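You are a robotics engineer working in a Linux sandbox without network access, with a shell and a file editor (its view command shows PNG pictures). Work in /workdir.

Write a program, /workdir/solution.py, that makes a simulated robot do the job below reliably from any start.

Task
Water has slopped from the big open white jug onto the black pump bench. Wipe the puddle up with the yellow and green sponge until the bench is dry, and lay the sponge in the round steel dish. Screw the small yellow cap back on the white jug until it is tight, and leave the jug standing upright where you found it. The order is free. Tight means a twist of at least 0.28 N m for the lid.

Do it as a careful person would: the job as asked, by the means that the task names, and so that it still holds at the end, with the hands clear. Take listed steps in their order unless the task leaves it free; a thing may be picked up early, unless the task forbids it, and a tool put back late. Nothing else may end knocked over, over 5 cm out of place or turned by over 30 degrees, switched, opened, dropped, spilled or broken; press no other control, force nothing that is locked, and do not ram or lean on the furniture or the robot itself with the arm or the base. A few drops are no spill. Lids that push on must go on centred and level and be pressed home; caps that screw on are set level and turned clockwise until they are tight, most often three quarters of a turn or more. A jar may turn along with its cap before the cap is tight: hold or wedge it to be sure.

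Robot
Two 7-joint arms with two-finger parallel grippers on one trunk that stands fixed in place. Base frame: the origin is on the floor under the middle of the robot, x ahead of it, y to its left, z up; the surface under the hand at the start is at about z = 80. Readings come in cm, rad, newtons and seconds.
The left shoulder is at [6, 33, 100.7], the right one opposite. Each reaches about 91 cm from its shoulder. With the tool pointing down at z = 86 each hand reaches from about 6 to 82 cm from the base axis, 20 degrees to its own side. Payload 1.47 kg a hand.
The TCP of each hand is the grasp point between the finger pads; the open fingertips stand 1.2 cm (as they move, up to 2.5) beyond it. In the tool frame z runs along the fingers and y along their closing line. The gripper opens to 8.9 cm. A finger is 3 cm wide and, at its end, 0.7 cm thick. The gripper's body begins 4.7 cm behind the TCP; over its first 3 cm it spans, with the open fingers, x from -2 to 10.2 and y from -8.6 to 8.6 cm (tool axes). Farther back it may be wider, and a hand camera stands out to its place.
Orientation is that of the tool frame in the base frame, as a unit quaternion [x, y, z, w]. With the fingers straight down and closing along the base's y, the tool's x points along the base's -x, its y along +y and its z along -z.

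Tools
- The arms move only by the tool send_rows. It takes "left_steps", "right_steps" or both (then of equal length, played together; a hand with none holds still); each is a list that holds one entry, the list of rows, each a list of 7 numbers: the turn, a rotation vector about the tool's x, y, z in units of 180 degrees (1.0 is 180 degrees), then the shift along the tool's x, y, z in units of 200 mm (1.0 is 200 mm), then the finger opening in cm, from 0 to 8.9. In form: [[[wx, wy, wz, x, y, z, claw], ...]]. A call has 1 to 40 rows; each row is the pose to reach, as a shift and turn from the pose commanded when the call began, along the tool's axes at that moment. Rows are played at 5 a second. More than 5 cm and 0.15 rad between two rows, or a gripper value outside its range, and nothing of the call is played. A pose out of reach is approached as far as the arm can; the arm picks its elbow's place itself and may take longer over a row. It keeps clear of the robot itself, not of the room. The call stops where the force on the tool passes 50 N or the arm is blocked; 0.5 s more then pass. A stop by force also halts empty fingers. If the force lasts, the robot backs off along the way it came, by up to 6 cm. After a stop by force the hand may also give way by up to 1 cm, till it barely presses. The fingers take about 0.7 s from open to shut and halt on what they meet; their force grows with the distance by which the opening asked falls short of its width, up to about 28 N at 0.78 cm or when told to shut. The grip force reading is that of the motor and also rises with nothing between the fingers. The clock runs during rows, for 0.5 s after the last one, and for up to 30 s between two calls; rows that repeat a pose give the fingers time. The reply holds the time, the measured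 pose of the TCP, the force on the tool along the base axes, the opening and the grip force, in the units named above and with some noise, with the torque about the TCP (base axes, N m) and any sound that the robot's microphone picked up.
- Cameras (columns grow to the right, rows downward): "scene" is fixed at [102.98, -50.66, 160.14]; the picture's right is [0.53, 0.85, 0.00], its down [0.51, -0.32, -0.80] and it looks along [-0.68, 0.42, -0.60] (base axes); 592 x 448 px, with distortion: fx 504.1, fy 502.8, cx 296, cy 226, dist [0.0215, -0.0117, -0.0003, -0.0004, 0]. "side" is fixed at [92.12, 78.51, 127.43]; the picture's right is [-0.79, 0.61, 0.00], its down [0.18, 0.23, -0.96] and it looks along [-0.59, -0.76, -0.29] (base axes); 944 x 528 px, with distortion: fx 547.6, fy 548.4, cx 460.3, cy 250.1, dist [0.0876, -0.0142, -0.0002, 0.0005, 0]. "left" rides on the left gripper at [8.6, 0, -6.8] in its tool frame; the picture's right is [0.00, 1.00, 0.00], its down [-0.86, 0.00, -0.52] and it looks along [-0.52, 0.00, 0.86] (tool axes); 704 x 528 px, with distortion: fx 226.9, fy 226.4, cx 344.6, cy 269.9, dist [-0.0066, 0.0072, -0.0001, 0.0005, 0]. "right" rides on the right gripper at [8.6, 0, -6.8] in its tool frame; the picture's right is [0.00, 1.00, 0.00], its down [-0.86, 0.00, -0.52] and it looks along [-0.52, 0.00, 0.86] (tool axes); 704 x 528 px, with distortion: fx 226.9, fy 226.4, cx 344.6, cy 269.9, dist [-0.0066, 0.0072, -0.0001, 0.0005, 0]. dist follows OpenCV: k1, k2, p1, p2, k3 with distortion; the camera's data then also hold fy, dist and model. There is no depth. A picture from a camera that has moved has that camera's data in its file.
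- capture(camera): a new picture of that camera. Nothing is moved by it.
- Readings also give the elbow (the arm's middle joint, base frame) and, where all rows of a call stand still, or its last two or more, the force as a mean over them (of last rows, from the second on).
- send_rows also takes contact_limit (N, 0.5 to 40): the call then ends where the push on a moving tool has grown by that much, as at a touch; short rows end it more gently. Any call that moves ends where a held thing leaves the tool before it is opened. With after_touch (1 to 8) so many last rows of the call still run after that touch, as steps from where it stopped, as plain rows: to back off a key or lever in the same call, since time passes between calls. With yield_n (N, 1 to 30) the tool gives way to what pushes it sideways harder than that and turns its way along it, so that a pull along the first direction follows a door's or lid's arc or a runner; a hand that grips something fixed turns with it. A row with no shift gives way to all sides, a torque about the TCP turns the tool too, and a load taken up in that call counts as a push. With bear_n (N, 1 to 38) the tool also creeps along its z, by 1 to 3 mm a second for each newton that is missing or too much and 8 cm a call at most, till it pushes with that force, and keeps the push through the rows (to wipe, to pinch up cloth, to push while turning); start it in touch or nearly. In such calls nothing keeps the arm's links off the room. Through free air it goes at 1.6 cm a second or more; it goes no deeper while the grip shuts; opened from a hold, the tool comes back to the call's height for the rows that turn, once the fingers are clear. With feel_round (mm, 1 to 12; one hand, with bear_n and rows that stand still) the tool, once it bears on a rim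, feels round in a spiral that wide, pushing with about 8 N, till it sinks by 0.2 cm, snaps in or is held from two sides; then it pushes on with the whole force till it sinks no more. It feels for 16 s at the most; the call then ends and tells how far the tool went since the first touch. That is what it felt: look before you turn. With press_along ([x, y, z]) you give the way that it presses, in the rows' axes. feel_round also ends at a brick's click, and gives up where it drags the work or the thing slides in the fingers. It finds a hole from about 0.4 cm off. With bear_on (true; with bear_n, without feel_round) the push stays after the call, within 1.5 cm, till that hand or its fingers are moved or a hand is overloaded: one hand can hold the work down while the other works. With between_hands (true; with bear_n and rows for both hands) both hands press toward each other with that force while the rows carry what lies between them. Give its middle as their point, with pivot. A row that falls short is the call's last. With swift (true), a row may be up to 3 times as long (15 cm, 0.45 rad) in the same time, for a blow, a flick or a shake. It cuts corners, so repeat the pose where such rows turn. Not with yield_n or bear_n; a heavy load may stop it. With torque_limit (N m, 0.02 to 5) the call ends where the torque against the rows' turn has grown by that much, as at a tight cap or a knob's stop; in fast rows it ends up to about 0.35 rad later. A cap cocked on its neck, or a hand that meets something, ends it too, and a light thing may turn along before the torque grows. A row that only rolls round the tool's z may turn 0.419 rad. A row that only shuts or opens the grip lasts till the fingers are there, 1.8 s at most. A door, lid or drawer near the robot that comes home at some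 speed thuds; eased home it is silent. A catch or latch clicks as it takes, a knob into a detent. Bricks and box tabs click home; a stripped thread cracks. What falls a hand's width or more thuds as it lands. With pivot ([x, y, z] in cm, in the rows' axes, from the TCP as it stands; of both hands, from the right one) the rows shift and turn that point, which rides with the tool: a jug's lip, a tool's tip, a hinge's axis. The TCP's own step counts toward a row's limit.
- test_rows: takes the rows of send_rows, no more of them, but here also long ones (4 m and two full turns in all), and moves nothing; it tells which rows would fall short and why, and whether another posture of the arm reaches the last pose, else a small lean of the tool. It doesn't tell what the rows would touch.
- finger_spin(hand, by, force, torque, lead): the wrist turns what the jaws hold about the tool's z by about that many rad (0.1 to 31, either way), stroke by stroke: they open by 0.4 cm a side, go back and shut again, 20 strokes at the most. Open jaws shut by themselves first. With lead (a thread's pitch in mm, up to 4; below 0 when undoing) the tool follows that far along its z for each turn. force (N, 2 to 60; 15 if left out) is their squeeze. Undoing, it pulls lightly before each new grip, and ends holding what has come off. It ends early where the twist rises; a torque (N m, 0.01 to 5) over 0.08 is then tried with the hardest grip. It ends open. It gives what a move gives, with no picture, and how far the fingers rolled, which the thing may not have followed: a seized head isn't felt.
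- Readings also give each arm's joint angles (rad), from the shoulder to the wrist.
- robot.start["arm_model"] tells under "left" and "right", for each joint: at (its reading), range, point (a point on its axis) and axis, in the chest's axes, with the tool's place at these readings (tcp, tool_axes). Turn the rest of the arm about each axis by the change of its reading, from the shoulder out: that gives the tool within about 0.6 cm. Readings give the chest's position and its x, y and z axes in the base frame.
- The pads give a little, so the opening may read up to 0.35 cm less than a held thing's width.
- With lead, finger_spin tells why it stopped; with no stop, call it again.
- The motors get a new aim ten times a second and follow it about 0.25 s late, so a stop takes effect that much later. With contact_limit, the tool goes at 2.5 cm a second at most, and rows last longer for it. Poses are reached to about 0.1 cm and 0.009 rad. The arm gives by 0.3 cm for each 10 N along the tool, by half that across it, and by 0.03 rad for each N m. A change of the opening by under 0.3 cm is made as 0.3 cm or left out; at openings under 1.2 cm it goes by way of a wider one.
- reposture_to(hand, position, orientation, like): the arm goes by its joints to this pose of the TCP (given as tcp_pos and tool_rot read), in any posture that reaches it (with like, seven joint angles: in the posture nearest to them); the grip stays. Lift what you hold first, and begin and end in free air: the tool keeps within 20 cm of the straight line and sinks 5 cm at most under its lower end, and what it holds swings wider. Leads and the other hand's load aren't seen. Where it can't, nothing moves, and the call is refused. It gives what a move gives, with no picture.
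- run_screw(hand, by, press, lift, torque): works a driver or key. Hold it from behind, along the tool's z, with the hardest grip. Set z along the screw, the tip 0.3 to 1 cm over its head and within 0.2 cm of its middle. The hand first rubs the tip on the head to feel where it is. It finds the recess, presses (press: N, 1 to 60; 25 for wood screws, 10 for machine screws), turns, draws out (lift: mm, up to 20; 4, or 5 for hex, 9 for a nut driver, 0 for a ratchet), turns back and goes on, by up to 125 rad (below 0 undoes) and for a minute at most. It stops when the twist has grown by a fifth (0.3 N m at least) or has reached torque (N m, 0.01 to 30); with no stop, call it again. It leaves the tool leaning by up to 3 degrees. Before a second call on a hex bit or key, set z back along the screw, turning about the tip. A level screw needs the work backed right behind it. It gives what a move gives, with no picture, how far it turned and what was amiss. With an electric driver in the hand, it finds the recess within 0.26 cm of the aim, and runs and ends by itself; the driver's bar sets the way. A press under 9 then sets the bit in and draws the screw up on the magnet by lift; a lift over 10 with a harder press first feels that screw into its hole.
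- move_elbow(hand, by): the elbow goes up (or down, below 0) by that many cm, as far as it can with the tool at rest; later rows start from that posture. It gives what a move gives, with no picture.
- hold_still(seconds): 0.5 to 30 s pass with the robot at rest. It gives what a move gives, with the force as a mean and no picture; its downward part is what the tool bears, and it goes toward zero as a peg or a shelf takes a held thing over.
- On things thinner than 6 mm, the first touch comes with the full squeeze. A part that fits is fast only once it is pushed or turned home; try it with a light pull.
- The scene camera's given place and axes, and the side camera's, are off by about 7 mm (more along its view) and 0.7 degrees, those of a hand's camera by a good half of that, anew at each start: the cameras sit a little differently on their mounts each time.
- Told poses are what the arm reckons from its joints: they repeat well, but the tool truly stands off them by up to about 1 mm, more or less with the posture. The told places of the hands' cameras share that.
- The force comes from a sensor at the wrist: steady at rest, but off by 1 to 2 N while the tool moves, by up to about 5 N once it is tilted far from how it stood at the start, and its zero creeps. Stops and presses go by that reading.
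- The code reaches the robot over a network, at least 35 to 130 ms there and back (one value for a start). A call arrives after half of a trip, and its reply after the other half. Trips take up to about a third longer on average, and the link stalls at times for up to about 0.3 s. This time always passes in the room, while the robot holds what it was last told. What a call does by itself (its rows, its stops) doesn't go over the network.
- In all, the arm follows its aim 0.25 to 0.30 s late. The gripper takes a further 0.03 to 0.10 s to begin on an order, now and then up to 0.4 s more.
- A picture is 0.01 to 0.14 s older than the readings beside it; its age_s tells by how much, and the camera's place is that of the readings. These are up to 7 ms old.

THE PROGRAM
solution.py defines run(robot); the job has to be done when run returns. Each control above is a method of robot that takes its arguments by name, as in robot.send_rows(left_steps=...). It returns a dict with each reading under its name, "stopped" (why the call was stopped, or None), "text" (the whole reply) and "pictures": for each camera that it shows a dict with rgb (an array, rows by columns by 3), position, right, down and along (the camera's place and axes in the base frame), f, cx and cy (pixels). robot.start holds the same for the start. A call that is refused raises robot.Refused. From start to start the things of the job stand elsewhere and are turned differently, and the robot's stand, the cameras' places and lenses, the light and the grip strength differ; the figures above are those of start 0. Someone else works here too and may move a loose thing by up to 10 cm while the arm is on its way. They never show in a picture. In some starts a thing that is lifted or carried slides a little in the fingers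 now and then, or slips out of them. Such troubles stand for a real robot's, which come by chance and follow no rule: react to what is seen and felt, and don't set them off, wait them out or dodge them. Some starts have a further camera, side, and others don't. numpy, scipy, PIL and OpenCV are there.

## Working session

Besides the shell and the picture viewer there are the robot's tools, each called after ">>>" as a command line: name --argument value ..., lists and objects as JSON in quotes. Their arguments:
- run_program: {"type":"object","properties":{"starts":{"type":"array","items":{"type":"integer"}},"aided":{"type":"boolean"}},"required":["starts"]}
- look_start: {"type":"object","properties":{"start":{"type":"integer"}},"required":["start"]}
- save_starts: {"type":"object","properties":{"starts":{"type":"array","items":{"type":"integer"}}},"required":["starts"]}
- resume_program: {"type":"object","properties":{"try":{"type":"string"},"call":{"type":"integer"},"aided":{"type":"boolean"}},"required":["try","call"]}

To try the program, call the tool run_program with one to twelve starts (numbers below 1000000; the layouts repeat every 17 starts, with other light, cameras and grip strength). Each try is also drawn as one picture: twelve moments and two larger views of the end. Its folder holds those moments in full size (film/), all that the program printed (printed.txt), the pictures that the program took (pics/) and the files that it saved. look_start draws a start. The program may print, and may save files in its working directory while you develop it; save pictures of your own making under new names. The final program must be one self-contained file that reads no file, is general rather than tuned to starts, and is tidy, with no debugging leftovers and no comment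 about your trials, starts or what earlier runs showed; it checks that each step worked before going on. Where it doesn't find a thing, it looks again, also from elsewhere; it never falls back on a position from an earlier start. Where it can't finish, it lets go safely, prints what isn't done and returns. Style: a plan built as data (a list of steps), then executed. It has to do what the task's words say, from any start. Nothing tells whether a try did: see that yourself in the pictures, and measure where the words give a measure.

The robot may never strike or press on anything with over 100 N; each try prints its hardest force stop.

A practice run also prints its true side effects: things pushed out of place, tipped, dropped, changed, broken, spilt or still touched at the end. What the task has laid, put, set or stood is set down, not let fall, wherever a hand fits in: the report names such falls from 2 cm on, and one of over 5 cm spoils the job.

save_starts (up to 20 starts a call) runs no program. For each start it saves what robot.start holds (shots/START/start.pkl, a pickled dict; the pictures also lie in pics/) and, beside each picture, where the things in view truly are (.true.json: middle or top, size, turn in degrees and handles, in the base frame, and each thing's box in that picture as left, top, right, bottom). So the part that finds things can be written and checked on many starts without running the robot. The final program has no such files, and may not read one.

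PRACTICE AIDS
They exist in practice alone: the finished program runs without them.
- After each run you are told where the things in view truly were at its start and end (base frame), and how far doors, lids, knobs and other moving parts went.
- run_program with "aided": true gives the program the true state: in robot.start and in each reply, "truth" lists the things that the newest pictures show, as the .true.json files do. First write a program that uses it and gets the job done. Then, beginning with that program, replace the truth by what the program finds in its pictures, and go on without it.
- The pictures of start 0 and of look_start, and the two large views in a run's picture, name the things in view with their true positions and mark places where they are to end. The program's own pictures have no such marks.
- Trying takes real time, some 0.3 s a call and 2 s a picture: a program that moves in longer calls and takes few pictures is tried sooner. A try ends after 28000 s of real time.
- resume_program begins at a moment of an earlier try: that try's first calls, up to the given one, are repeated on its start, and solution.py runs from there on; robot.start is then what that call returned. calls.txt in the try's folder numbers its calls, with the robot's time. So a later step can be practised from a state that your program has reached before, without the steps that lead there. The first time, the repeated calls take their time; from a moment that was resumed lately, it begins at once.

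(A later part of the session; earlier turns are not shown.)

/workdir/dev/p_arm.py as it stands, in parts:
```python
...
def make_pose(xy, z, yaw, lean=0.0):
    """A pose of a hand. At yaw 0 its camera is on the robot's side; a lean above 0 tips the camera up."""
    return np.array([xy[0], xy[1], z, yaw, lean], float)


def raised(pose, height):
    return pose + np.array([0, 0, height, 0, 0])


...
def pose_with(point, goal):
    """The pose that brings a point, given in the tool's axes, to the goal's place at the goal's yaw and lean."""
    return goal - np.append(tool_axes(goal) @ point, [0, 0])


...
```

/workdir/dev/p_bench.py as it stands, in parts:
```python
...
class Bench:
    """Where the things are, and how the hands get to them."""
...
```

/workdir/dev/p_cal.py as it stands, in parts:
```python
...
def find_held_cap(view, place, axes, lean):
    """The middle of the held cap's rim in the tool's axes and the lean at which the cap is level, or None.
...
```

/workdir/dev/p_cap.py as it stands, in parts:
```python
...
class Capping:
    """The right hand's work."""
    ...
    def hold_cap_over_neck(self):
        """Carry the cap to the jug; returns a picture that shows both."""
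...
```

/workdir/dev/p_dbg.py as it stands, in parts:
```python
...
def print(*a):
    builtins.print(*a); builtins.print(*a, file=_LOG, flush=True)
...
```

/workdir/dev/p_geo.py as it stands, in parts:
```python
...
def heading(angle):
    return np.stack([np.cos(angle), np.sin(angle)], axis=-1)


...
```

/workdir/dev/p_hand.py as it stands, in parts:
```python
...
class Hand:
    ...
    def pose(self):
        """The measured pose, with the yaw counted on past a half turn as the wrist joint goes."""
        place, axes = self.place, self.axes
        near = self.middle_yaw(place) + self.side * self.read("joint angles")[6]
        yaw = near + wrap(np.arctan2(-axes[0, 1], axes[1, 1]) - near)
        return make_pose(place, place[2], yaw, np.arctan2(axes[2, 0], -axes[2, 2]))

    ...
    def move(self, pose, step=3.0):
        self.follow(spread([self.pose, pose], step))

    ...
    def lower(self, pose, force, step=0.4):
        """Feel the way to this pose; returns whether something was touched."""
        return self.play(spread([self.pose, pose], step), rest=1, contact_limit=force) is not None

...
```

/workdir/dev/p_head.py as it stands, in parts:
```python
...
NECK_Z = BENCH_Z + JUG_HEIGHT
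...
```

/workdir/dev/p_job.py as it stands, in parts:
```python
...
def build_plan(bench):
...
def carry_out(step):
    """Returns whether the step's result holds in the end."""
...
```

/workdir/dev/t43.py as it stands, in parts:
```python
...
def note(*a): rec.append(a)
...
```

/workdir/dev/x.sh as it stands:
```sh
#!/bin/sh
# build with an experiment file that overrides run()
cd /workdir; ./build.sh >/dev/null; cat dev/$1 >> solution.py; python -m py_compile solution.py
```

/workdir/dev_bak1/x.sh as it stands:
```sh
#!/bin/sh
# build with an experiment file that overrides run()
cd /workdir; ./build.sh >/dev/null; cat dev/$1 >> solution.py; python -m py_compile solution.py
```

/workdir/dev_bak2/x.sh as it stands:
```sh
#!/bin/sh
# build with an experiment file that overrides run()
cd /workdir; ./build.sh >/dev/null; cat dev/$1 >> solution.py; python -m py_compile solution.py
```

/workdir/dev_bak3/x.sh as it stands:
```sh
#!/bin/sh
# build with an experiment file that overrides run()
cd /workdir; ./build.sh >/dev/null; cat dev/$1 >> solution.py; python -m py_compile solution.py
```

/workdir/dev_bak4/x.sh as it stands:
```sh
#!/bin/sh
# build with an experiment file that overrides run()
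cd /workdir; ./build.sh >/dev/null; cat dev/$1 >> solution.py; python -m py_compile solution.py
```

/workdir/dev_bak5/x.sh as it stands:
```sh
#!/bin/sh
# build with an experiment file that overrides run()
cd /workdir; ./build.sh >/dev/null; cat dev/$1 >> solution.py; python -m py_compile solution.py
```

```bash
cd /workdir; for s in 104 106 111; do echo "=== $s"; awk '/nowhere to be seen/{exit} {print}' runs/030_start$s/log.txt | grep -v "^mouth\|^posture\|^mount\|looked for cap None\|pic scene\|pic left" | cut -c1-230 | head -90; done
```

```text
=== 104
== measure the jug 0.0
  [3] pic right [35.81, -52.6, 116.27] ('sponge', [43.0, -18.6, 81.6], None, None) ('steel ', [53.1, 29.5, 82.1], -129.0, 0) ('water ', [43.7, -45.7, 93.4], 52.0, 0)
  [5] pic right [37.23, -51.28, 116.26]
  [7] pic right [50.79, -40.46, 116.33] ('lid', [52.0, -24.0, 81.1], 90.0, 0)
jug [ 43.809 -45.711] 52.712
== pick up the cap 14.7
  [9] pic right [51.58, -24.47, 103.83]
cap [ 52.231 -23.976] 2.46 1.0
hollow -0.043
cap grasp [ 52.231 -23.976  82.75   -1.396   0.   ] 1.5 3.02
  [11] pic right [52.19, -23.9, 89.2]
cap [ 52.147 -24.012] 2.428 1.0
hollow -0.016
width 4.75 27.8 [ 52.22 -23.98  82.72] [ 0.195  0.211 -0.003  2.217  0.003  0.717 -1.555]
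  [17] pic right [50.33, -12.36, 110.01] INHAND [0.03, -0.04, 1.61] 0
turning place [42.315 -4.388] 0.0 1.753 [ 50.315 -12.388]
  [20] t=44.7 stopped in row 9 (right hand): the force on the tool changed by as much as was asked
put down -0.03
width 4.75 27.7 [41.28 -5.11 82.93] [ 0.656  0.511  0.014  2.829  0.002 -1.25  -0.009]
  [28] t=60.8 stopped in row 10 (right hand): the force on the tool changed by as much as was asked
put down 0.029
width 4.72 28.1 [42.33 -4.38 82.72] [ 0.714  0.187 -0.049  2.251  0.019  0.703 -0.012]
  [34] t=72.3 stopped in row 9 (right hand): the force on the tool changed by as much as was asked
put down -0.04
LEFT ON EDGE [42.315 -4.388]
== pick up the cap 75.7
  [38] pic right [42.29, -4.32, 103.76] ('lid', [42.3, -4.4, 82.4], 26.0, 90)
cap [42.242 -4.797] 2.47 0.306
tipped [42.459 -4.331 82.808  2.009  1.554] 0.016
cap grasp [42.459 -4.331 82.75  -1.133  0.   ] 0.081 25.51
  [40] pic right [42.39, -4.39, 89.25]
cap [42.848 -5.379] 2.577 0.569
tipped [42.355 -4.401 82.493  2.015  1.561] 0.01
width 4.72 27.7 [42.38 -4.38 82.84] [ 0.557  0.187  0.11   2.248 -0.028  0.71  -1.326]
== hold the cap open side down 88.4
  [46] pic right [50.39, -12.41, 109.92] INHAND [-0.01, 0.01, 0.42] 90
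turning place [42.315 -6.388] -0.25 1.256 [ 50.315 -12.388]
  [49] t=101.2 stopped in row 9 (right hand): the force on the tool changed by as much as was asked
put down 0.07
width 4.68 27.7 [40.41 -7.21 83.1 ] [ 0.588 -0.017  0.166  2.745 -2.621  0.672  2.918]
  [55] t=114.2 stopped in row 9 (right hand): the force on the tool changed by as much as was asked
put down 0.119
== pick up the cap 117.2
  [59] pic right [42.94, -6.06, 103.85] ('lid', [42.4, -6.4, 81.1], -156.0, 180)
cap [42.347 -6.39 ] 2.499 1.0
hollow 0.627
cap grasp [42.347 -6.39  82.75  -3.316  0.   ] 1.5 17.201
  [61] pic right [42.39, -6.52, 89.2]
cap [42.352 -6.367] 2.446 1.0
hollow 0.479
width 4.75 27.8 [42.39 -6.36 82.77] [ 0.642  0.155 -0.01   2.293  0.002  0.695  0.805]
== hold the cap open side down 129.5
  [67] pic right [50.31, -12.46, 109.95] INHAND [0.01, 0.07, 1.65] 180
turning place [48.315 -8.388] -1.0 1.434 [ 50.315 -12.388]
  [70] t=146.8 stopped in row 10 (right hand): the force on the tool changed by as much as was asked
put down 0.01
width 4.75 27.6 [47.18 -7.8  82.88] [ 1.152  0.332 -0.25   2.318 -1.412  0.967  2.55 ]
  [78] t=163.1 stopped in row 10 (right hand): the force on the tool changed by as much as was asked
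put down -0.031
width 4.72 27.8 [46.47 -7.39 83.08] [ 1.335  0.339 -0.422  2.327 -1.358  0.923  2.532]
  [84] t=176.4 stopped in row 9 (right hand): the force on the tool changed by as much as was asked
put down 0.009
== pick up the cap 179.4
  [88] pic right [48.98, -8.78, 103.81] ('lid', [48.4, -8.5, 81.1], -59.0, 0)
cap [48.501 -8.503] 2.486 1.0
hollow 0.094
cap grasp [48.501 -8.503 82.75  -4.712  0.   ] 1.5 14.763
  [90] pic right [48.46, -8.44, 89.25]
cap [48.438 -8.469] 2.434 1.0
hollow 0.056
width 4.72 28.0 [48.51 -8.46 82.74] [ 0.794  0.276 -0.278  2.14   0.112  0.738  2.016]
== hold the cap open side down 192.2
== set the cap on the neck 192.2
  [96] pic right [43.98, -45.84, 111.76] INHAND [0.07, -0.02, 1.56] 0
held [ 0.085  0.018 -0.128  0.011] 0.155
ASKEW [-0.507 -1.175]
  [98] t=199.1 stopped in row 4 (right hand): the force on the tool changed by as much as was asked
  [99] t=200.5 None heard: thud
  [100] t=201.9 None heard: thud, thud
  [102] pic right [43.81, -45.73, 114.04]
Trouble while trying to set the cap on the neck: the cap did not sit level on the neck.
== pick up the cap 208.7
  [109] pic right [38.05, -22.01, 124.14]
  [116] pic right [35.92, -64.1, 119.96]
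  [123] pic right [61.08, -37.87, 115.09]
  [130] pic right [31.95, -50.01, 117.96]
=== 106
== measure the jug 0.0
  [3] pic right [45.92, -37.22, 116.29] ('sponge', [53.3, -14.2, 81.6], None, None) ('steel ', [55.4, 41.7, 82.1], 131.0, 0) ('water ', [51.7, -30.0, 93.4], -10.0, 0) ('lid', [62.0, -19.0, 81.1], 90.0, 0)
  [5] pic right [47.56, -37.86, 116.39]
  [7] pic right [56.14, -23.06, 116.25]
  [9] pic right [55.5, -21.89, 116.34]
jug [ 51.611 -29.946] 0.0
== pick up the cap 14.8
  [11] pic right [62.76, -18.7, 104.13]
cap [ 62.452 -19.235] 2.406 1.0
hollow -0.062
cap grasp [ 62.452 -18.834  83.067  -1.571  -0.27 ] 1.5 2.682
  [13] pic right [62.48, -18.92, 89.53]
cap [ 61.877 -18.991] 2.437 1.0
hollow 0.01
width 4.71 27.5 [ 61.85 -18.62  83.1 ] [ 0.501  0.581 -0.195  1.655 -0.178  1.014 -1.138]
  [19] pic right [60.84, -7.4, 110.0] INHAND [0.14, -0.09, 1.0] 9
turning place [56.826 -3.417] -0.75 0.665 [60.826 -7.417]
  [22] t=46.5 stopped in row 10 (right hand): the force on the tool changed by as much as was asked
put down -0.367
width 4.77 27.1 [55.56 -3.18 82.86] [ 1.887  1.114 -1.251  2.257 -0.374 -0.012  1.742]
  [30] t=62.1 stopped in row 7 (right hand): the force on the tool changed by as much as was asked
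put down 0.719
width 4.71 27.9 [56.8  -3.34 82.78] [ 0.82   0.574 -0.347  1.702  0.241  0.906  0.599]
  [36] t=72.1 stopped in row 10 (right hand): the force on the tool changed by as much as was asked
put down -0.01
LEFT ON EDGE [56.826 -3.417]
== pick up the cap 75.4
  [40] pic right [56.84, -3.41, 103.71] ('lid', [57.0, -3.4, 82.4], -74.0, 90)
cap [56.771 -3.639] 2.496 0.292
tipped [56.937 -3.191 83.084  0.279  1.543] 0.019
cap grasp [56.937 -3.191 82.75  -2.863  0.   ] 0.317 8.331
  [42] pic right [56.98, -3.15, 89.28]
cap [55.635 -3.774] 2.573 0.472
tipped [56.936 -3.36  82.594  0.289  1.577] 0.012
width 4.71 27.9 [56.94 -3.4  82.85] [ 0.731  0.564 -0.243  1.696  0.164  0.902  0.143]
== hold the cap open side down 87.3
  [48] pic right [60.81, -7.38, 110.03] INHAND [-0.09, -0.03, 1.43] 91
turning place [56.826 -3.417] -0.75 0.665 [60.826 -7.417]
  [51] t=103.2 stopped in row 6 (right hand): the force on the tool changed by as much as was asked
put down 1.08
width 4.71 27.6 [54.74 -2.96 83.16] [ 1.906  1.082 -1.269  2.264 -0.522  0.007  1.873]
  [57] t=116.5 stopped in row 9 (right hand): the force on the tool changed by as much as was asked
put down 0.329
== pick up the cap 119.5
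  [61] pic right [57.6, -3.48, 103.84]
cap [56.678 -3.321] 2.536 1.0
hollow 0.55
cap grasp [56.678 -3.321 82.75  -2.793  0.   ] 1.5 8.244
  [63] pic right [56.7, -3.43, 89.25]
cap [56.683 -3.425] 2.477 1.0
hollow 0.629
width 4.71 27.4 [56.67 -3.43 82.78] [ 0.529  0.543 -0.002  1.71   0.003  0.888  0.171]
== hold the cap open side down 131.3
  [69] pic right [60.75, -7.38, 110.0] INHAND [0.26, 0.0, 1.7] 179
turning place [56.826 -3.417] -0.75 0.665 [60.826 -7.417]
  [72] t=148.0 stopped in row 10 (right hand): the force on the tool changed by as much as was asked
put down 0.04
width 4.71 27.6 [55.56 -3.13 82.95] [ 1.454  0.588 -0.778  2.117 -1.553  0.494  2.513]
  [80] t=163.9 stopped in row 9 (right hand): the force on the tool changed by as much as was asked
put down 0.339
width 4.71 27.8 [54.83 -2.98 83.1 ] [ 1.721  0.773 -1.087  2.149 -1.356  0.276  2.464]
  [86] t=177.2 stopped in row 9 (right hand): the force on the tool changed by as much as was asked
put down 0.149
== pick up the cap 180.1
  [90] pic right [57.52, -3.53, 103.79] ('lid', [56.9, -3.5, 81.1], -19.0, 0)
cap [56.808 -3.486] 2.496 1.0
hollow 0.053
cap grasp [56.808 -3.486 82.75  -4.712  0.   ] 1.5 8.125
  [92] pic right [56.86, -3.54, 89.29]
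cap [56.786 -3.497] 2.44 1.0
hollow 0.001
width 4.71 28.1 [56.77 -3.52 82.75] [ 0.773  0.564 -0.293  1.709  0.202  0.899  1.97 ]
== hold the cap open side down 192.8
== set the cap on the neck 192.8
  [98] pic right [51.56, -29.93, 111.94] INHAND [-0.03, -0.04, 1.64] 0
held [-0.02   0.014 -0.059  0.006] 0.131
ASKEW [-0.942 -0.537]
  [100] t=199.2 stopped in row 5 (right hand): the force on the tool changed by as much as was asked
  [101] t=200.8 None heard: thud, thud
  [102] t=202.2 None heard: thud
  [104] pic right [51.61, -29.97, 114.06]
Trouble while trying to set the cap on the neck: the cap did not sit level on the neck.
== pick up the cap 209.5
  [111] pic right [37.97, -21.99, 123.98]
  [118] pic right [35.9, -64.04, 119.98]
  [125] pic right [61.07, -38.0, 115.17]
  [132] pic right [31.88, -50.03, 118.04]
=== 111
== measure the jug 0.0
  [3] pic right [41.41, -55.35, 116.33] ('sponge', [58.4, -7.1, 81.6], None, None) ('steel ', [45.1, 27.5, 82.1], 104.0, 0) ('water ', [49.0, -49.6, 93.4], -152.0, 0)
  [5] pic right [42.27, -54.32, 116.27]
  [7] pic right [56.06, -44.09, 116.15] ('lid', [57.0, -19.0, 81.1], 90.0, 0)
  [9] pic right [55.87, -44.79, 116.35]
jug [ 49.071 -49.573] 22.918
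== pick up the cap 16.1
  [11] pic right [57.01, -19.21, 103.78]
cap [ 56.644 -18.883] 2.498 1.0
hollow -0.064
cap grasp [ 56.644 -18.883  82.75   -1.222   0.   ] 1.5 11.838
  [13] pic right [56.67, -18.93, 89.27]
cap [ 57.026 -18.95 ] 2.443 1.0
hollow -0.03
width 4.73 27.5 [ 57.   -18.9   82.82] [ 0.513  0.384 -0.262  1.977  0.138  0.798 -1.742]
  [19] pic right [54.88, -7.19, 109.98] INHAND [-0.11, -0.02, 1.78] 0
turning place [42.922 -7.242] 0.25 1.685 [54.922 -7.242]
  [22] t=45.3 stopped in row 9 (right hand): the force on the tool changed by as much as was asked
put down 0.07
width 4.73 27.4 [42.06 -8.19 82.91] [ 0.764  0.012 -0.267  2.721  2.634  0.679 -2.916]
  [30] t=62.0 stopped in row 9 (right hand): the force on the tool changed by as much as was asked
put down 0.009
width 4.73 28.0 [42.9  -7.26 82.7 ] [ 0.77   0.154 -0.161  2.299  0.038  0.693 -0.279]
  [36] t=73.8 stopped in row 10 (right hand): the force on the tool changed by as much as was asked
put down -0.04
LEFT ON EDGE [42.922 -7.242]
== pick up the cap 77.0
  [40] pic right [43.0, -7.23, 103.79] ('lid', [42.9, -7.3, 82.4], 44.0, 90)
cap [42.604 -7.447] 2.458 0.278
tipped [43.06  -7.169 82.901  5.494  1.595] 0.025
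cap grasp [43.06  -7.169 82.75  -0.789  0.   ] 0.003 29.579
  [42] pic right [42.99, -7.18, 89.23]
cap [43.785 -8.117] 2.553 0.458
tipped [43.001 -7.272 82.558  5.475  1.608] 0.012
width 4.73 27.7 [42.99 -7.23 82.76] [ 0.599  0.154  0.009  2.293  0.     0.696 -1.744]
== hold the cap open side down 91.2
  [47] t=93.4 stopped in row 8 (right hand): the held thing left the tool
Trouble while trying to hold the cap open side down: the right hand did not reach [ 54.9  -7.2 110. ]: stopped in row 8 (right hand): the held thing left the tool; the commanded pose is now the measured one.
== pick up the cap 94.8
  [55] pic right [38.09, -22.01, 124.03]
looked for cap [ 50.4 -14.8]
  [58] pic right [50.37, -14.8, 103.81] ('lid', [50.7, -14.5, 81.1], 153.0, 180)
cap [ 50.585 -14.406] 2.533 1.0
hollow 0.606
cap grasp [ 50.585 -14.406  82.75   -2.967   0.   ] 1.5 16.549
  [60] pic right [50.65, -14.42, 89.22]
cap [ 50.535 -14.481] 2.465 1.0
hollow 0.622
width 4.75 28.0 [ 50.54 -14.51  82.77] [-0.124  0.276  0.527  2.173 -0.194  0.735  0.358]
== hold the cap open side down 122.7
  [66] pic right [54.92, -7.21, 109.96] INHAND [0.22, 0.04, 1.66] 180
turning place [ 46.922 -21.242] 0.0 1.678 [54.922 -7.242]
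  [67] t=133.2 stopped in row 20 (right hand): the held thing left the tool heard: thud
Trouble while trying to hold the cap open side down: the right hand did not reach [ 46.9 -21.2  84.8]: stopped in row 20 (right hand): the held thing left the tool; the commanded pose is now the measured one.
== pick up the cap 134.8
  [75] pic right [35.92, -64.09, 120.05]
looked for cap [ 48.8 -17.2]
  [78] pic right [48.84, -17.33, 103.74] ('lid', [49.3, -16.8, 81.1], -149.0, 180)
cap [ 49.344 -16.659] 2.516 0.986
hollow 0.73
cap grasp [ 49.344 -16.659  82.75   -4.887   0.   ] 1.5 13.973
  [80] pic right [49.31, -16.66, 89.22]
cap [ 49.274 -16.64 ] 2.475 1.0
hollow 0.739
width 4.68 27.4 [ 49.27 -16.65  82.8 ] [-1.511 -0.731  1.77   2.187  0.892  1.002  1.482]
== hold the cap open side down 164.6
  [86] pic right [55.02, -7.18, 109.95] INHAND [0.12, -0.0, 1.45] 180
turning place [ 46.922 -21.242] 0.0 1.678 [54.922 -7.242]
  [89] t=183.4 stopped in row 10 (right hand): the force on the tool changed by as much as was asked
put down -0.17
width 4.63 28.2 [ 45.68 -21.53  82.94] [-1.007 -0.916  1.682  2.845  2.916  0.766 -1.998]
  [97] t=200.4 stopped in row 9 (right hand): the force on the tool changed by as much as was asked
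put down 0.289
width 4.73 27.5 [ 44.94 -21.77  83.07] [-0.984 -0.733  1.593  2.859  2.96   0.712 -2.208]
  [103] t=214.8 stopped in row 9 (right hand): the force on the tool changed by as much as was asked
put down 0.079
== pick up the cap 217.9
repostured [ 0.213 -0.023  0.065  1.33   0.002  1.834 -2.684] [ 10.4  -31.71 130.11] 228.6
  [110] pic right [47.55, -20.97, 103.78] ('lid', [47.1, -21.2, 81.1], -117.0, 0)
cap [ 47.086 -21.123] 2.46 0.986
hollow 0.005
cap grasp [ 47.086 -21.123  82.75   -0.175   0.   ] 1.5 12.63
  [112] pic right [47.13, -21.19, 89.23]
cap [ 47.059 -21.115] 2.426 1.0
hollow 0.036
width 4.73 27.5 [ 47.09 -21.08  82.73] [ 0.218  0.091  0.065  2.379 -0.016  0.677 -2.676]
== hold the cap open side down 240.2
== set the cap on the neck 240.2
  [118] pic right [48.99, -49.55, 111.86] INHAND [-0.05, 0.01, 1.66] 0
held [ 0.124  0.12  -0.11  -0.003] 0.13
```

```bash
cd /workdir && for s in 109 114 116; do echo "=== $s"; cat runs/030_start$s/log.txt | grep -v "^mouth\|^posture\|^mount" | cut -c1-230 | tail -14; done
```

```text
=== 109
  [5] pic right [40.0, -50.4, 116.31]
  [7] pic right [53.03, -39.12, 116.26] ('lid', [57.0, -19.0, 81.1], 90.0, 0)
  [9] pic right [53.91, -37.89, 116.36]
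jug [ 47.043 -44.251] 142.094
== pick up the cap 15.8
  [11] pic right [57.53, -19.24, 103.71]
cap [ 57.17  -19.819] 2.508 1.0
hollow -0.043
cap grasp [ 57.17  -19.819  82.75   -1.396   0.   ] 1.5 6.784
  [13] pic right [57.14, -19.79, 89.29]
cap [ 57.092 -18.974] 2.455 1.0
hollow 0.001
width 4.77 28.0 [ 57.11 -18.98  82.74] [ 0.361  0.377 -0.101  1.977  0.056  0.791 -1.51 ]
  [18] t=33.5 stopped in row 4 (right hand): the held thing left the tool heard: thud
=== 114
  [5] pic right [56.3, -36.73, 116.2] ('lid', [52.0, -14.0, 81.1], 90.0, 0)
jug [ 49.875 -42.69 ] 100.841
== pick up the cap 13.3
  [7] pic right [51.51, -12.91, 103.86]
cap [ 52.217 -13.703] 2.493 1.0
hollow -0.09
cap grasp [ 52.217 -13.703  82.75   -1.222   0.   ] 1.5 9.186
  [9] pic right [52.34, -13.66, 89.21]
cap [ 51.982 -14.017] 2.461 1.0
hollow -0.026
width 4.73 28.1 [ 51.98 -13.97  82.81] [ 0.358  0.283  0.037  2.112 -0.014  0.747 -1.52 ]
  [15] pic right [50.5, -1.96, 110.0] INHAND [-0.01, 0.05, 1.7] 0
turning place [44.508  2.148] 0.0 1.856 [50.508 -1.852]
  [16] t=36.6 stopped in row 11 (right hand): the held thing left the tool heard: thud
=== 116
  [5] pic right [42.94, -48.58, 116.27]
  [7] pic right [54.95, -36.71, 116.26] ('lid', [57.0, -19.0, 81.1], 90.0, 0)
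  [9] pic right [54.47, -38.1, 116.35]
jug [ 48.57  -43.303] 38.961
== pick up the cap 16.0
  [11] pic right [56.45, -19.2, 103.78]
cap [ 56.54  -18.469] 2.554 1.0
hollow -0.073
cap grasp [ 56.54  -18.469  82.75   -1.222   0.   ] 1.5 5.413
  [13] pic right [56.45, -18.42, 89.28]
cap [ 56.886 -18.919] 2.441 1.0
hollow -0.031
width 4.72 28.4 [ 56.91 -18.93  82.7 ] [ 0.424  0.375 -0.164  1.984  0.079  0.789 -1.703]
  [18] t=35.8 stopped in row 12 (right hand): the held thing left the tool heard: thud
```

```bash
cd /workdir && cat > dev/e17.py <<'E'

# experiment: the cap is once let go askew over the neck; capping only
_rng = np.random.default_rng()
_state = {"askew": False}
_seat = Capping.seat_cap
def seat(self):
    if _state["askew"]:
        return _seat(self)
    hand = self.hand
    view = self.hold_cap_over_neck()
    _state["askew"] = True
    rim, lean = find_held_cap(view, hand.place, hand.axes, self.lean)
    off = _rng.uniform(0.4, 0.8) * heading(_rng.uniform(0, 6.28))
    note("ASKEW", off)
    level = pose_with(rim, make_pose(self.mouth + off, 0.0, hand.pose[3], lean))
    hand.move(raised(level, NECK_Z + 0.6))
    hand.lower(raised(level, NECK_Z - 0.2), 3, step=0.25)
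Capping.seat_cap = seat
def run(robot):
    bench = Bench(robot)
    bench.LOOKOUTS = bench.LOOKOUTS[:2]
    plan = build_plan(bench)
    plan[1].tries = 5
    print("Not done", [step.aim for step in plan[:7] if not carry_out(step)])
E
sh dev/x.sh e17.py
```

```text
(no output)
```

>>> run_program --starts '[119,120,121,122,123,124,125,126]' --aided true

```text
start 119: the program ran to its end; ended at 83 s after 44 calls; force stops 4, the hardest at 94 N; side effects: sponge was laid on the spill, not wiped over it; picture: runs/031_start119/film.png
truly, at the start (base frame, cm): sponge middle [30.9, 7.8, 81.6]; steel parts dish middle [48.6, 39.5, 82.1], turned -147.0 degrees; water jug middle [49.3, -43.8, 93.4], turned 4.0 degrees; lid middle [47.0, -14.0, 81.1], turned 90.0 degrees
truly, at the end (base frame, cm): sponge middle [30.9, 7.8, 81.6]; steel parts dish middle [48.6, 39.5, 82.1], turned -147.0 degrees; water jug middle [49.3, -43.8, 93.4], turned 4.0 degrees
truly, parts that move: gauge needle turns from 0 (shut) to 270 (open) degrees: 0 at the start, 0 to 0 on the way, 0 at the end; gauge coupler first cam lever turns from 0 (shut) to 125 (open) degrees: 0 at the start, 0 to 0 on the way, 0 at the end; gauge coupler second cam lever turns from 0 (shut) to 125 (open) degrees: 0 at the start, 0 to 0 on the way, 0 at the end; test valve lever turns from 0 (shut) to 90 (open) degrees: 0 at the start, 0 to 0 on the way, 0 at the end; spare clamp screw turns from 0 (shut) to 720 (open) degrees: 0 at the start, 0 to 0 on the way, 0 at the end; dust cap second cam lever turns from 0 (shut) to 125 (open) degrees: -0 at the start, -0 to -0 on the way, -0 at the end; dust cap first cam lever turns from 0 (shut) to 125 (open) degrees: -0 at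 the start, -0 to -0 on the way, -0 at the end; spare clamp screw turns from 0 (shut) to 720 (open) degrees: 0 at the start, 0 to 0 on the way, 0 at the end
Trouble while trying to set the cap on the neck: the cap did not sit level on the neck.
Trouble while trying to pick up the cap: the right hand did not reach [ 60.8 -54.4 104.1]: stopped in row 18 (right hand): the arm was blocked (hand on something outside); the commanded pose is now the measured one.
Trouble while trying to pick up the cap: the right hand did not reach [ 60.8 -54.4 104.1]: stopped in row 3 (right hand): the force on the tool passed its limit at 67 N (the readings are from after the stop); the commanded pose is now the measured one.
Trouble while trying to pick up the cap: the right hand did not reach [ 60.7 -54.4 104.1]: stopped in row 3 (right hand): the force on the tool passed its limit at 68 N (the readings are from after the stop); the commanded pose is now the measured one.
Trouble while trying to pick up the cap: the right hand did not reach [ 60.8 -54.4 104.1]: stopped in row 2 (right hand): the force on the tool passed its limit at 94 N (the readings are from after the stop); the commanded pose is now the measured one.
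Trouble while trying to draw the right hand back: the right hand did not reach [ 28. -40. 124.]: stopped in row 9 (right hand): the force on the tool passed its limit at 60 N (the readings are from after the stop); the commanded pose is now the measured one.
Not done ['set the cap on the neck', 'screw the cap tight on the jug']

start 120: the program ran to its end; ended at 154 s after 79 calls; force stops 0; side effects: sponge was laid on the spill, not wiped over it; picture: runs/031_start120/film.png
truly, at the start (base frame, cm): sponge middle [42.3, -4.6, 81.6]; steel parts dish middle [54.4, 29.1, 82.1], turned 110.0 degrees; water jug middle [47.0, -31.3, 93.4], turned -166.0 degrees
truly, at the end (base frame, cm): sponge middle [42.3, -4.6, 81.6]; steel parts dish middle [54.4, 29.1, 82.1], turned 110.0 degrees; water jug middle [47.0, -31.3, 93.4], turned -166.0 degrees; lid middle [47.0, -31.3, 106.1], turned 142.0 degrees
truly, parts that move: gauge coupler first cam lever turns from 0 (shut) to 125 (open) degrees: 0 at the start, 0 to 0 on the way, 0 at the end; pump outlet clamp screw turns from 0 (shut) to 720 (open) degrees: 630 at the start, 630 to 630 on the way, 630 at the end; gauge coupler second cam lever turns from 0 (shut) to 125 (open) degrees: 0 at the start, 0 to 0 on the way, 0 at the end; test valve lever turns from 0 (shut) to 90 (open) degrees: 0 at the start, 0 to 0 on the way, 0 at the end; spare clamp screw turns from 0 (shut) to 720 (open) degrees: 0 at the start, 0 to 0 on the way, 0 at the end; dust cap second cam lever turns from 0 (shut) to 125 (open) degrees: -0 at the start, -0 to -0 on the way, -0 at the end; dust cap first cam lever turns from 0 (shut) to 125 (open) degrees: -0 at the start, -0 to -0 on the way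, -0 at the end; gauge needle turns from 0 (shut) to 270 (open) degrees: 0 at the start, 0 to 0 on the way, 0 at the end
Trouble while trying to set the cap on the neck: the cap did not sit level on the neck.
Not done []

start 121: the program ran to its end; ended at 205 s after 110 calls; force stops 0; side effects: sponge was laid on the spill, not wiped over it; picture: runs/031_start121/film.png
truly, at the start (base frame, cm): sponge middle [43.0, -18.6, 81.6]; steel parts dish middle [53.1, 29.5, 82.1], turned -130.0 degrees; water jug middle [43.7, -45.7, 93.4], turned 52.0 degrees
truly, at the end (base frame, cm): sponge middle [43.0, -18.6, 81.6]; steel parts dish middle [53.1, 29.5, 82.1], turned -130.0 degrees; water jug middle [43.7, -45.7, 93.4], turned 52.0 degrees; lid middle [43.7, -45.7, 106.1], turned 94.0 degrees
truly, parts that move: gauge coupler first cam lever turns from 0 (shut) to 125 (open) degrees: 0 at the start, 0 to 0 on the way, 0 at the end; gauge coupler second cam lever turns from 0 (shut) to 125 (open) degrees: 0 at the start, 0 to 0 on the way, 0 at the end; test valve lever turns from 0 (shut) to 90 (open) degrees: 0 at the start, 0 to 0 on the way, 0 at the end; spare clamp screw turns from 0 (shut) to 720 (open) degrees: 0 at the start, 0 to 0 on the way, 0 at the end; dust cap second cam lever turns from 0 (shut) to 125 (open) degrees: -0 at the start, -0 to -0 on the way, -0 at the end; dust cap first cam lever turns from 0 (shut) to 125 (open) degrees: -0 at the start, -0 to -0 on the way, -0 at the end; gauge needle turns from 0 (shut) to 270 (open) degrees: 0 at the start, 0 to 0 on the way, 0 at the end; spare clamp screw turns from 0 (shut) to 720 (open) degrees: 0 at the start, 0 to 0 on the way, 0 at the end
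Trouble while trying to set the cap on the neck: the cap did not sit level on the neck.
Not done []

start 122: the program ran to its end; ended at 129 s after 80 calls; force stops 0; side effects: water jug/cap on the floor; sponge was laid on the spill, not wiped over it; picture: runs/031_start122/film.png
truly, at the start (base frame, cm): sponge middle [53.1, -15.5, 81.6]; steel parts dish middle [54.8, 43.7, 82.1], turned -81.0 degrees; water jug middle [51.3, -43.4, 93.4], turned -40.0 degrees
truly, at the end (base frame, cm): sponge middle [53.1, -15.5, 81.6]; steel parts dish middle [54.8, 43.7, 82.1], turned -81.0 degrees; water jug middle [51.3, -43.4, 93.4], turned -40.0 degrees
truly, parts that move: gauge coupler first cam lever turns from 0 (shut) to 125 (open) degrees: 0 at the start, 0 to 0 on the way, 0 at the end; gauge coupler second cam lever turns from 0 (shut) to 125 (open) degrees: 0 at the start, 0 to 0 on the way, 0 at the end; pump outlet clamp screw turns from 0 (shut) to 720 (open) degrees: 630 at the start, 630 to 630 on the way, 630 at the end; test valve lever turns from 0 (shut) to 90 (open) degrees: 0 at the start, 0 to 0 on the way, 0 at the end; spare clamp screw turns from 0 (shut) to 720 (open) degrees: 0 at the start, 0 to 0 on the way, 0 at the end; dust cap second cam lever turns from 0 (shut) to 125 (open) degrees: -0 at the start, -0 to -0 on the way, -0 at the end; dust cap first cam lever turns from 0 (shut) to 125 (open) degrees: -0 at the start, -0 to -0 on the way, -0 at the end; pump rocker switch turns from -12 (shut) to 12 (open) degrees: -12 at the start, -12 to -12 on the way, -12 at the end
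Trouble while trying to set the cap on the neck: the cap did not sit level on the neck.
Trouble while trying to pick up the cap: the cap is nowhere to be seen.
Trouble while trying to pick up the cap: the cap is nowhere to be seen.
Trouble while trying to pick up the cap: the cap is nowhere to be seen.
Trouble while trying to pick up the cap: the cap is nowhere to be seen.
Not done ['set the cap on the neck', 'screw the cap tight on the jug']

start 123: the program ran to its end; ended at 170 s after 91 calls; force stops 0; side effects: sponge was laid on the spill, not wiped over it; picture: runs/031_start123/film.png
truly, at the start (base frame, cm): sponge middle [53.3, -14.2, 81.6]; steel parts dish middle [55.4, 41.7, 82.1], turned 131.0 degrees; water jug middle [51.7, -30.0, 93.4], turned -10.0 degrees
truly, at the end (base frame, cm): sponge middle [53.3, -14.2, 81.6]; steel parts dish middle [55.4, 41.7, 82.1], turned 131.0 degrees; water jug middle [51.7, -30.0, 93.4], turned -10.0 degrees; lid middle [51.7, -30.0, 106.1], turned 31.0 degrees
truly, parts that move: gauge coupler first cam lever turns from 0 (shut) to 125 (open) degrees: 0 at the start, 0 to 0 on the way, 0 at the end; test valve lever turns from 0 (shut) to 90 (open) degrees: 0 at the start, 0 to 0 on the way, 0 at the end; gauge coupler second cam lever turns from 0 (shut) to 125 (open) degrees: 0 at the start, 0 to 0 on the way, 0 at the end; pump outlet clamp screw turns from 0 (shut) to 720 (open) degrees: 630 at the start, 630 to 630 on the way, 630 at the end; dust cap second cam lever turns from 0 (shut) to 125 (open) degrees: -0 at the start, -0 to -0 on the way, -0 at the end; dust cap first cam lever turns from 0 (shut) to 125 (open) degrees: -0 at the start, -0 to -0 on the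 way, -0 at the end; spare clamp screw turns from 0 (shut) to 720 (open) degrees: 0 at the start, 0 to 0 on the way, 0 at the end; gauge needle turns from 0 (shut) to 270 (open) degrees: 0 at the start, 0 to 0 on the way, 0 at the end
Trouble while trying to set the cap on the neck: the cap did not sit level on the neck.
Not done []

start 124: the program ran to its end; ended at 151 s after 81 calls; force stops 0; side effects: sponge was laid on the spill, not wiped over it; picture: runs/031_start124/film.png
truly, at the start (base frame, cm): sponge middle [51.8, -8.2, 81.6]; steel parts dish middle [47.2, 36.3, 82.1], turned 143.0 degrees; water jug middle [45.0, -51.0, 93.4], turned 161.0 degrees; test valve lever middle [61.6, 1.5, 84.5], turned to 0.0 degrees (shut 0.0, open 90.0); gauge coupler first cam lever middle [61.0, -5.9, 81.8], turned to 0.0 degrees (shut 0.0, open 125.0); gauge coupler middle [63.2, -1.0, 82.7], turned -177.0 degrees
truly, at the end (base frame, cm): sponge middle [51.8, -8.2, 81.6]; steel parts dish middle [47.2, 36.3, 82.1], turned 143.0 degrees; water jug middle [45.1, -50.9, 93.4], turned 160.0 degrees; lid middle [45.1, -50.9, 106.1], turned 169.0 degrees
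truly, parts that move: test valve lever turns from 0 (shut) to 90 (open) degrees: 0 at the start, 0 to 0 on the way, 0 at the end; gauge coupler first cam lever turns from 0 (shut) to 125 (open) degrees: 0 at the start, 0 to 0 on the way, 0 at the end; gauge coupler second cam lever turns from 0 (shut) to 125 (open) degrees: 0 at the start, 0 to 0 on the way, 0 at the end; spare clamp screw turns from 0 (shut) to 720 (open) degrees: 0 at the start, 0 to 0 on the way, 0 at the end; spare clamp screw turns from 0 (shut) to 720 (open) degrees: 0 at the start, 0 to 0 on the way, 0 at the end; dust cap second cam lever turns from 0 (shut) to 125 (open) degrees: -0 at the start, -0 to -0 on the way, -0 at the end; dust cap first cam lever turns from 0 (shut) to 125 (open) degrees: -0 at the start, -0 to -0 on the way, -0 at the end; gauge needle turns from 0 (shut) to 270 (open) degrees: 0 at the start, 0 to 0 on the way, 0 at the end
Trouble while trying to set the cap on the neck: the right hand did not reach [ 52.1 -18.9  84.8]: stopped in row 13 (right hand): the held thing left the tool; the commanded pose is now the measured one.
Not done []

start 125: the program ran to its end; ended at 200 s after 102 calls; force stops 0; side effects: sponge was laid on the spill, not wiped over it; picture: runs/031_start125/film.png
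truly, at the start (base frame, cm): sponge middle [32.1, -17.9, 81.6]; steel parts dish middle [49.0, 28.9, 82.1], turned -40.0 degrees; water jug middle [42.0, -39.3, 93.4], turned 117.0 degrees; test valve lever middle [56.6, -3.5, 84.5], turned to 0.0 degrees (shut 0.0, open 90.0); dust cap second cam lever middle [54.9, 9.8, 81.8], turned to -0.0 degrees (shut 0.0, open 125.0); gauge coupler middle [58.2, -6.0, 82.7], turned -177.0 degrees; dust cap middle [57.5, 10.1, 81.8], turned -10.0 degrees; gauge coupler first cam lever middle [55.9, -10.9, 81.8], turned to 0.0 degrees (shut 0.0, open 125.0); dust cap first cam lever middle [59.9, 8.9, 81.8], turned to -0.0 degrees (shut 0.0, open 125.0); battery plug middle [63.5, 23.7, 89.3], turned 90.0 degrees
truly, at the end (base frame, cm): sponge middle [32.1, -17.9, 81.6]; steel parts dish middle [49.0, 28.9, 82.1], turned -40.0 degrees; water jug middle [42.0, -39.3, 93.4], turned 117.0 degrees; lid middle [42.0, -39.3, 106.1], turned 155.0 degrees
truly, parts that move: test valve lever turns from 0 (shut) to 90 (open) degrees: 0 at the start, 0 to 0 on the way, 0 at the end; dust cap second cam lever turns from 0 (shut) to 125 (open) degrees: -0 at the start, -0 to -0 on the way, -0 at the end; gauge coupler first cam lever turns from 0 (shut) to 125 (open) degrees: 0 at the start, 0 to 0 on the way, 0 at the end; dust cap first cam lever turns from 0 (shut) to 125 (open) degrees: -0 at the start, -0 to -0 on the way, -0 at the end; pump outlet clamp screw turns from 0 (shut) to 720 (open) degrees: 630 at the start, 630 to 630 on the way, 630 at the end; gauge coupler second cam lever turns from 0 (shut) to 125 (open) degrees: 0 at the start, 0 to 0 on the way, 0 at the end; spare clamp screw turns from 0 (shut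) to 720 (open) degrees: 0 at the start, 0 to 0 on the way, 0 at the end; spare clamp screw turns from 0 (shut) to 720 (open) degrees: 0 at the start, 0 to 0 on the way, 0 at the end
Trouble while trying to set the cap on the neck: the cap did not sit level on the neck.
Not done []

start 126: the program ran to its end; ended at 155 s after 79 calls; force stops 0; side effects: sponge was laid on the spill, not wiped over it; picture: runs/031_start126/film.png
truly, at the start (base frame, cm): sponge middle [56.1, -6.0, 81.6]; steel parts dish middle [60.2, 32.1, 82.1], turned -38.0 degrees; water jug middle [47.0, -44.3, 93.4], turned 132.0 degrees; test valve lever middle [66.6, 1.5, 84.5], turned to 0.0 degrees (shut 0.0, open 90.0)
truly, at the end (base frame, cm): sponge middle [56.1, -6.0, 81.6]; steel parts dish middle [60.2, 32.1, 82.1], turned -38.0 degrees; water jug middle [47.0, -44.3, 93.4], turned 132.0 degrees; lid middle [47.0, -44.3, 106.1], turned -69.0 degrees
truly, parts that move: test valve lever turns from 0 (shut) to 90 (open) degrees: 0 at the start, 0 to 0 on the way, 0 at the end; gauge coupler first cam lever turns from 0 (shut) to 125 (open) degrees: 0 at the start, 0 to 0 on the way, 0 at the end; gauge coupler second cam lever turns from 0 (shut) to 125 (open) degrees: 0 at the start, 0 to 0 on the way, 0 at the end; spare clamp screw turns from 0 (shut) to 720 (open) degrees: 0 at the start, 0 to 0 on the way, 0 at the end; spare clamp screw turns from 0 (shut) to 720 (open) degrees: 0 at the start, 0 to 0 on the way, 0 at the end; dust cap second cam lever turns from 0 (shut) to 125 (open) degrees: -0 at the start, -0 to -0 on the way, -0 at the end; dust cap first cam lever turns from 0 (shut) to 125 (open) degrees: -0 at the start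, -0 to -0 on the way, -0 at the end; gauge needle turns from 0 (shut) to 270 (open) degrees: 0 at the start, 0 to 0 on the way, 0 at the end
Trouble while trying to set the cap on the neck: the cap did not sit level on the neck.
Not done []
```

```bash
cd /workdir && cat runs/031_start119/log.txt | grep -v "^mouth\|^mount" | cut -c1-250 | tail -40; ls runs/031_start119/pics | grep png | tr '\n' ' '; echo; for s in 120 121 122 123 124 125 126; do echo == $s; grep "ASKEW\|askew\|tipped\|heard\|put down" runs/031_start$s/log.txt | cut -c1-150 | head -12; done
```

```text
jug [ 49.273 -43.713] 6.875
== pick up the cap 14.4
posture [ 0.904 -0.129 -0.442  1.963 -0.061  1.295 -1.442] [  8.28 -33.69 130.4 ]
  [9] pic right [46.4, -14.39, 103.82]
cap [ 46.813 -13.684] 2.492 1.0
hollow -0.089
cap grasp [ 46.813 -13.684  82.75   -1.047   0.   ] 1.5 12.934
  [11] pic right [46.82, -13.71, 89.26]
cap [ 46.935 -13.824] 2.431 1.0
hollow -0.052
width 4.72 28.1 [ 46.92 -13.74  82.71] [ 0.848  0.173 -0.41   2.292  0.108  0.695 -1.744]
== set the cap on the neck 31.5
  [17] pic right [49.09, -43.7, 111.99] INHAND [-0.21, 0.07, 1.59] 0
held [ 0.056  0.193 -0.047 -0.007] 0.152
ASKEW [ 0.608 -0.475]
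  [19] t=38.3 stopped in row 5 (right hand): the force on the tool changed by as much as was asked
  [20] t=39.7 None heard: thud
  [23] pic right [49.31, -43.73, 114.07] ('lid', [61.4, -53.2, 81.1], -24.0, 180)
Trouble while trying to set the cap on the neck: the cap did not sit level on the neck.
== pick up the cap 43.2
  [25] pic scene None
  [27] pic left [38.01, 13.95, 124.04]
  [30] pic right [38.05, -22.03, 124.03]
looked for cap [ 60.8 -54. ]
  [33] t=64.0 stopped in row 18 (right hand): the arm was blocked (hand on something outside)
Trouble while trying to pick up the cap: the right hand did not reach [ 60.8 -54.4 104.1]: stopped in row 18 (right hand): the arm was blocked (hand on something outside); the commanded pose is now the measured one.
== pick up the cap 65.4
  [35] t=66.5 stopped in row 3 (right hand): the force on the tool passed its limit at 67 N (the readings are from after the stop)
Trouble while trying to pick up the cap: the right hand did not reach [ 60.8 -54.4 104.1]: stopped in row 3 (right hand): the force on the tool passed its limit at 67 N (the readings are from after the stop); the commanded pose is now the measured on
== pick up the cap 68.9
  [38] t=70.0 stopped in row 3 (right hand): the force on the tool passed its limit at 68 N (the readings are from after the stop)
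Trouble while trying to pick up the cap: the right hand did not reach [ 60.7 -54.4 104.1]: stopped in row 3 (right hand): the force on the tool passed its limit at 68 N (the readings are from after the stop); the commanded pose is now the measured on
== pick up the cap 71.1
  [40] t=72.2 stopped in row 2 (right hand): the force on the tool passed its limit at 94 N (the readings are from after the stop)
Trouble while trying to pick up the cap: the right hand did not reach [ 60.8 -54.4 104.1]: stopped in row 2 (right hand): the force on the tool passed its limit at 94 N (the readings are from after the stop); the commanded pose is now the measured on
== draw the right hand back 73.4
  [42] t=75.6 stopped in row 9 (right hand): the force on the tool passed its limit at 60 N (the readings are from after the stop)
Trouble while trying to draw the right hand back: the right hand did not reach [ 28. -40. 124.]: stopped in row 9 (right hand): the force on the tool passed its limit at 60 N (the readings are from after the stop); the commanded pose is now the measu
== draw the right hand back 75.6
Not done ['set the cap on the neck', 'screw the cap tight on the jug']
000_left.png 000_right.png 000_scene.png 000_side.png 004_right.png 006_right.png 009_right.png 012_right.png 014_right.png 022_right.png 029_right.png 031_scene.png 033_left.png 037_right.png 
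== 120
ASKEW [-0.435 -0.116]
tipped [ 46.021 -31.576 107.14    2.402   0.376] 0.033
askew width 5.36
put down 0.762
tipped [ 47.049 -31.283 106.239   4.201  -0.017] 0.029
tipped [ 47.051 -31.308 106.177   0.587   0.038] 0.031
== 121
ASKEW [ 0.664 -0.164]
  [20] t=39.6 None heard: thud
put down -0.01
put down 0.159
put down -0.051
tipped [ 43.666 -45.506 106.592   2.076   0.071] 0.021
tipped [ 43.682 -45.52  106.599   2.085   0.046] 0.024
== 122
ASKEW [-0.629  0.378]
  [20] t=39.7 None heard: thud, thud
  [21] t=41.1 None heard: thud
== 123
ASKEW [-0.524  0.232]
tipped [ 50.69  -29.913 106.956   3.108   0.273] 0.027
askew width 4.76
put down -0.137
tipped [ 51.755 -30.084 106.361  -0.001   0.019] 0.028
tipped [ 51.76  -30.087 106.362   0.18    0.042] 0.025
== 124
ASKEW [0.105 0.432]
tipped [ 45.166 -50.374 107.18    1.293   0.439] 0.021
askew width 4.8
  [29] t=57.5 stopped in row 13 (right hand): the held thing left the tool heard: thud
tipped [ 45.037 -51.017 106.307   2.129   0.03 ] 0.02
tipped [ 45.046 -50.999 106.265   2.074   0.034] 0.018
== 125
ASKEW [ 0.752 -0.182]
  [20] t=41.0 None heard: thud
put down 0.062
put down 0.319
put down 0.029
tipped [ 42.028 -39.389 106.226  -0.033  -0.012] 0.018
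tipped [ 42.016 -39.403 106.206   3.009   0.032] 0.017
== 126
ASKEW [ 0.414 -0.035]
tipped [ 48.082 -44.611 107.     -0.228   0.652] 0.016
askew width 4.75
put down 0.63
tipped [ 47.01  -44.255 106.243   2.949   0.041] 0.019
tipped [ 47.004 -44.248 106.242   2.536   0.073] 0.017
```

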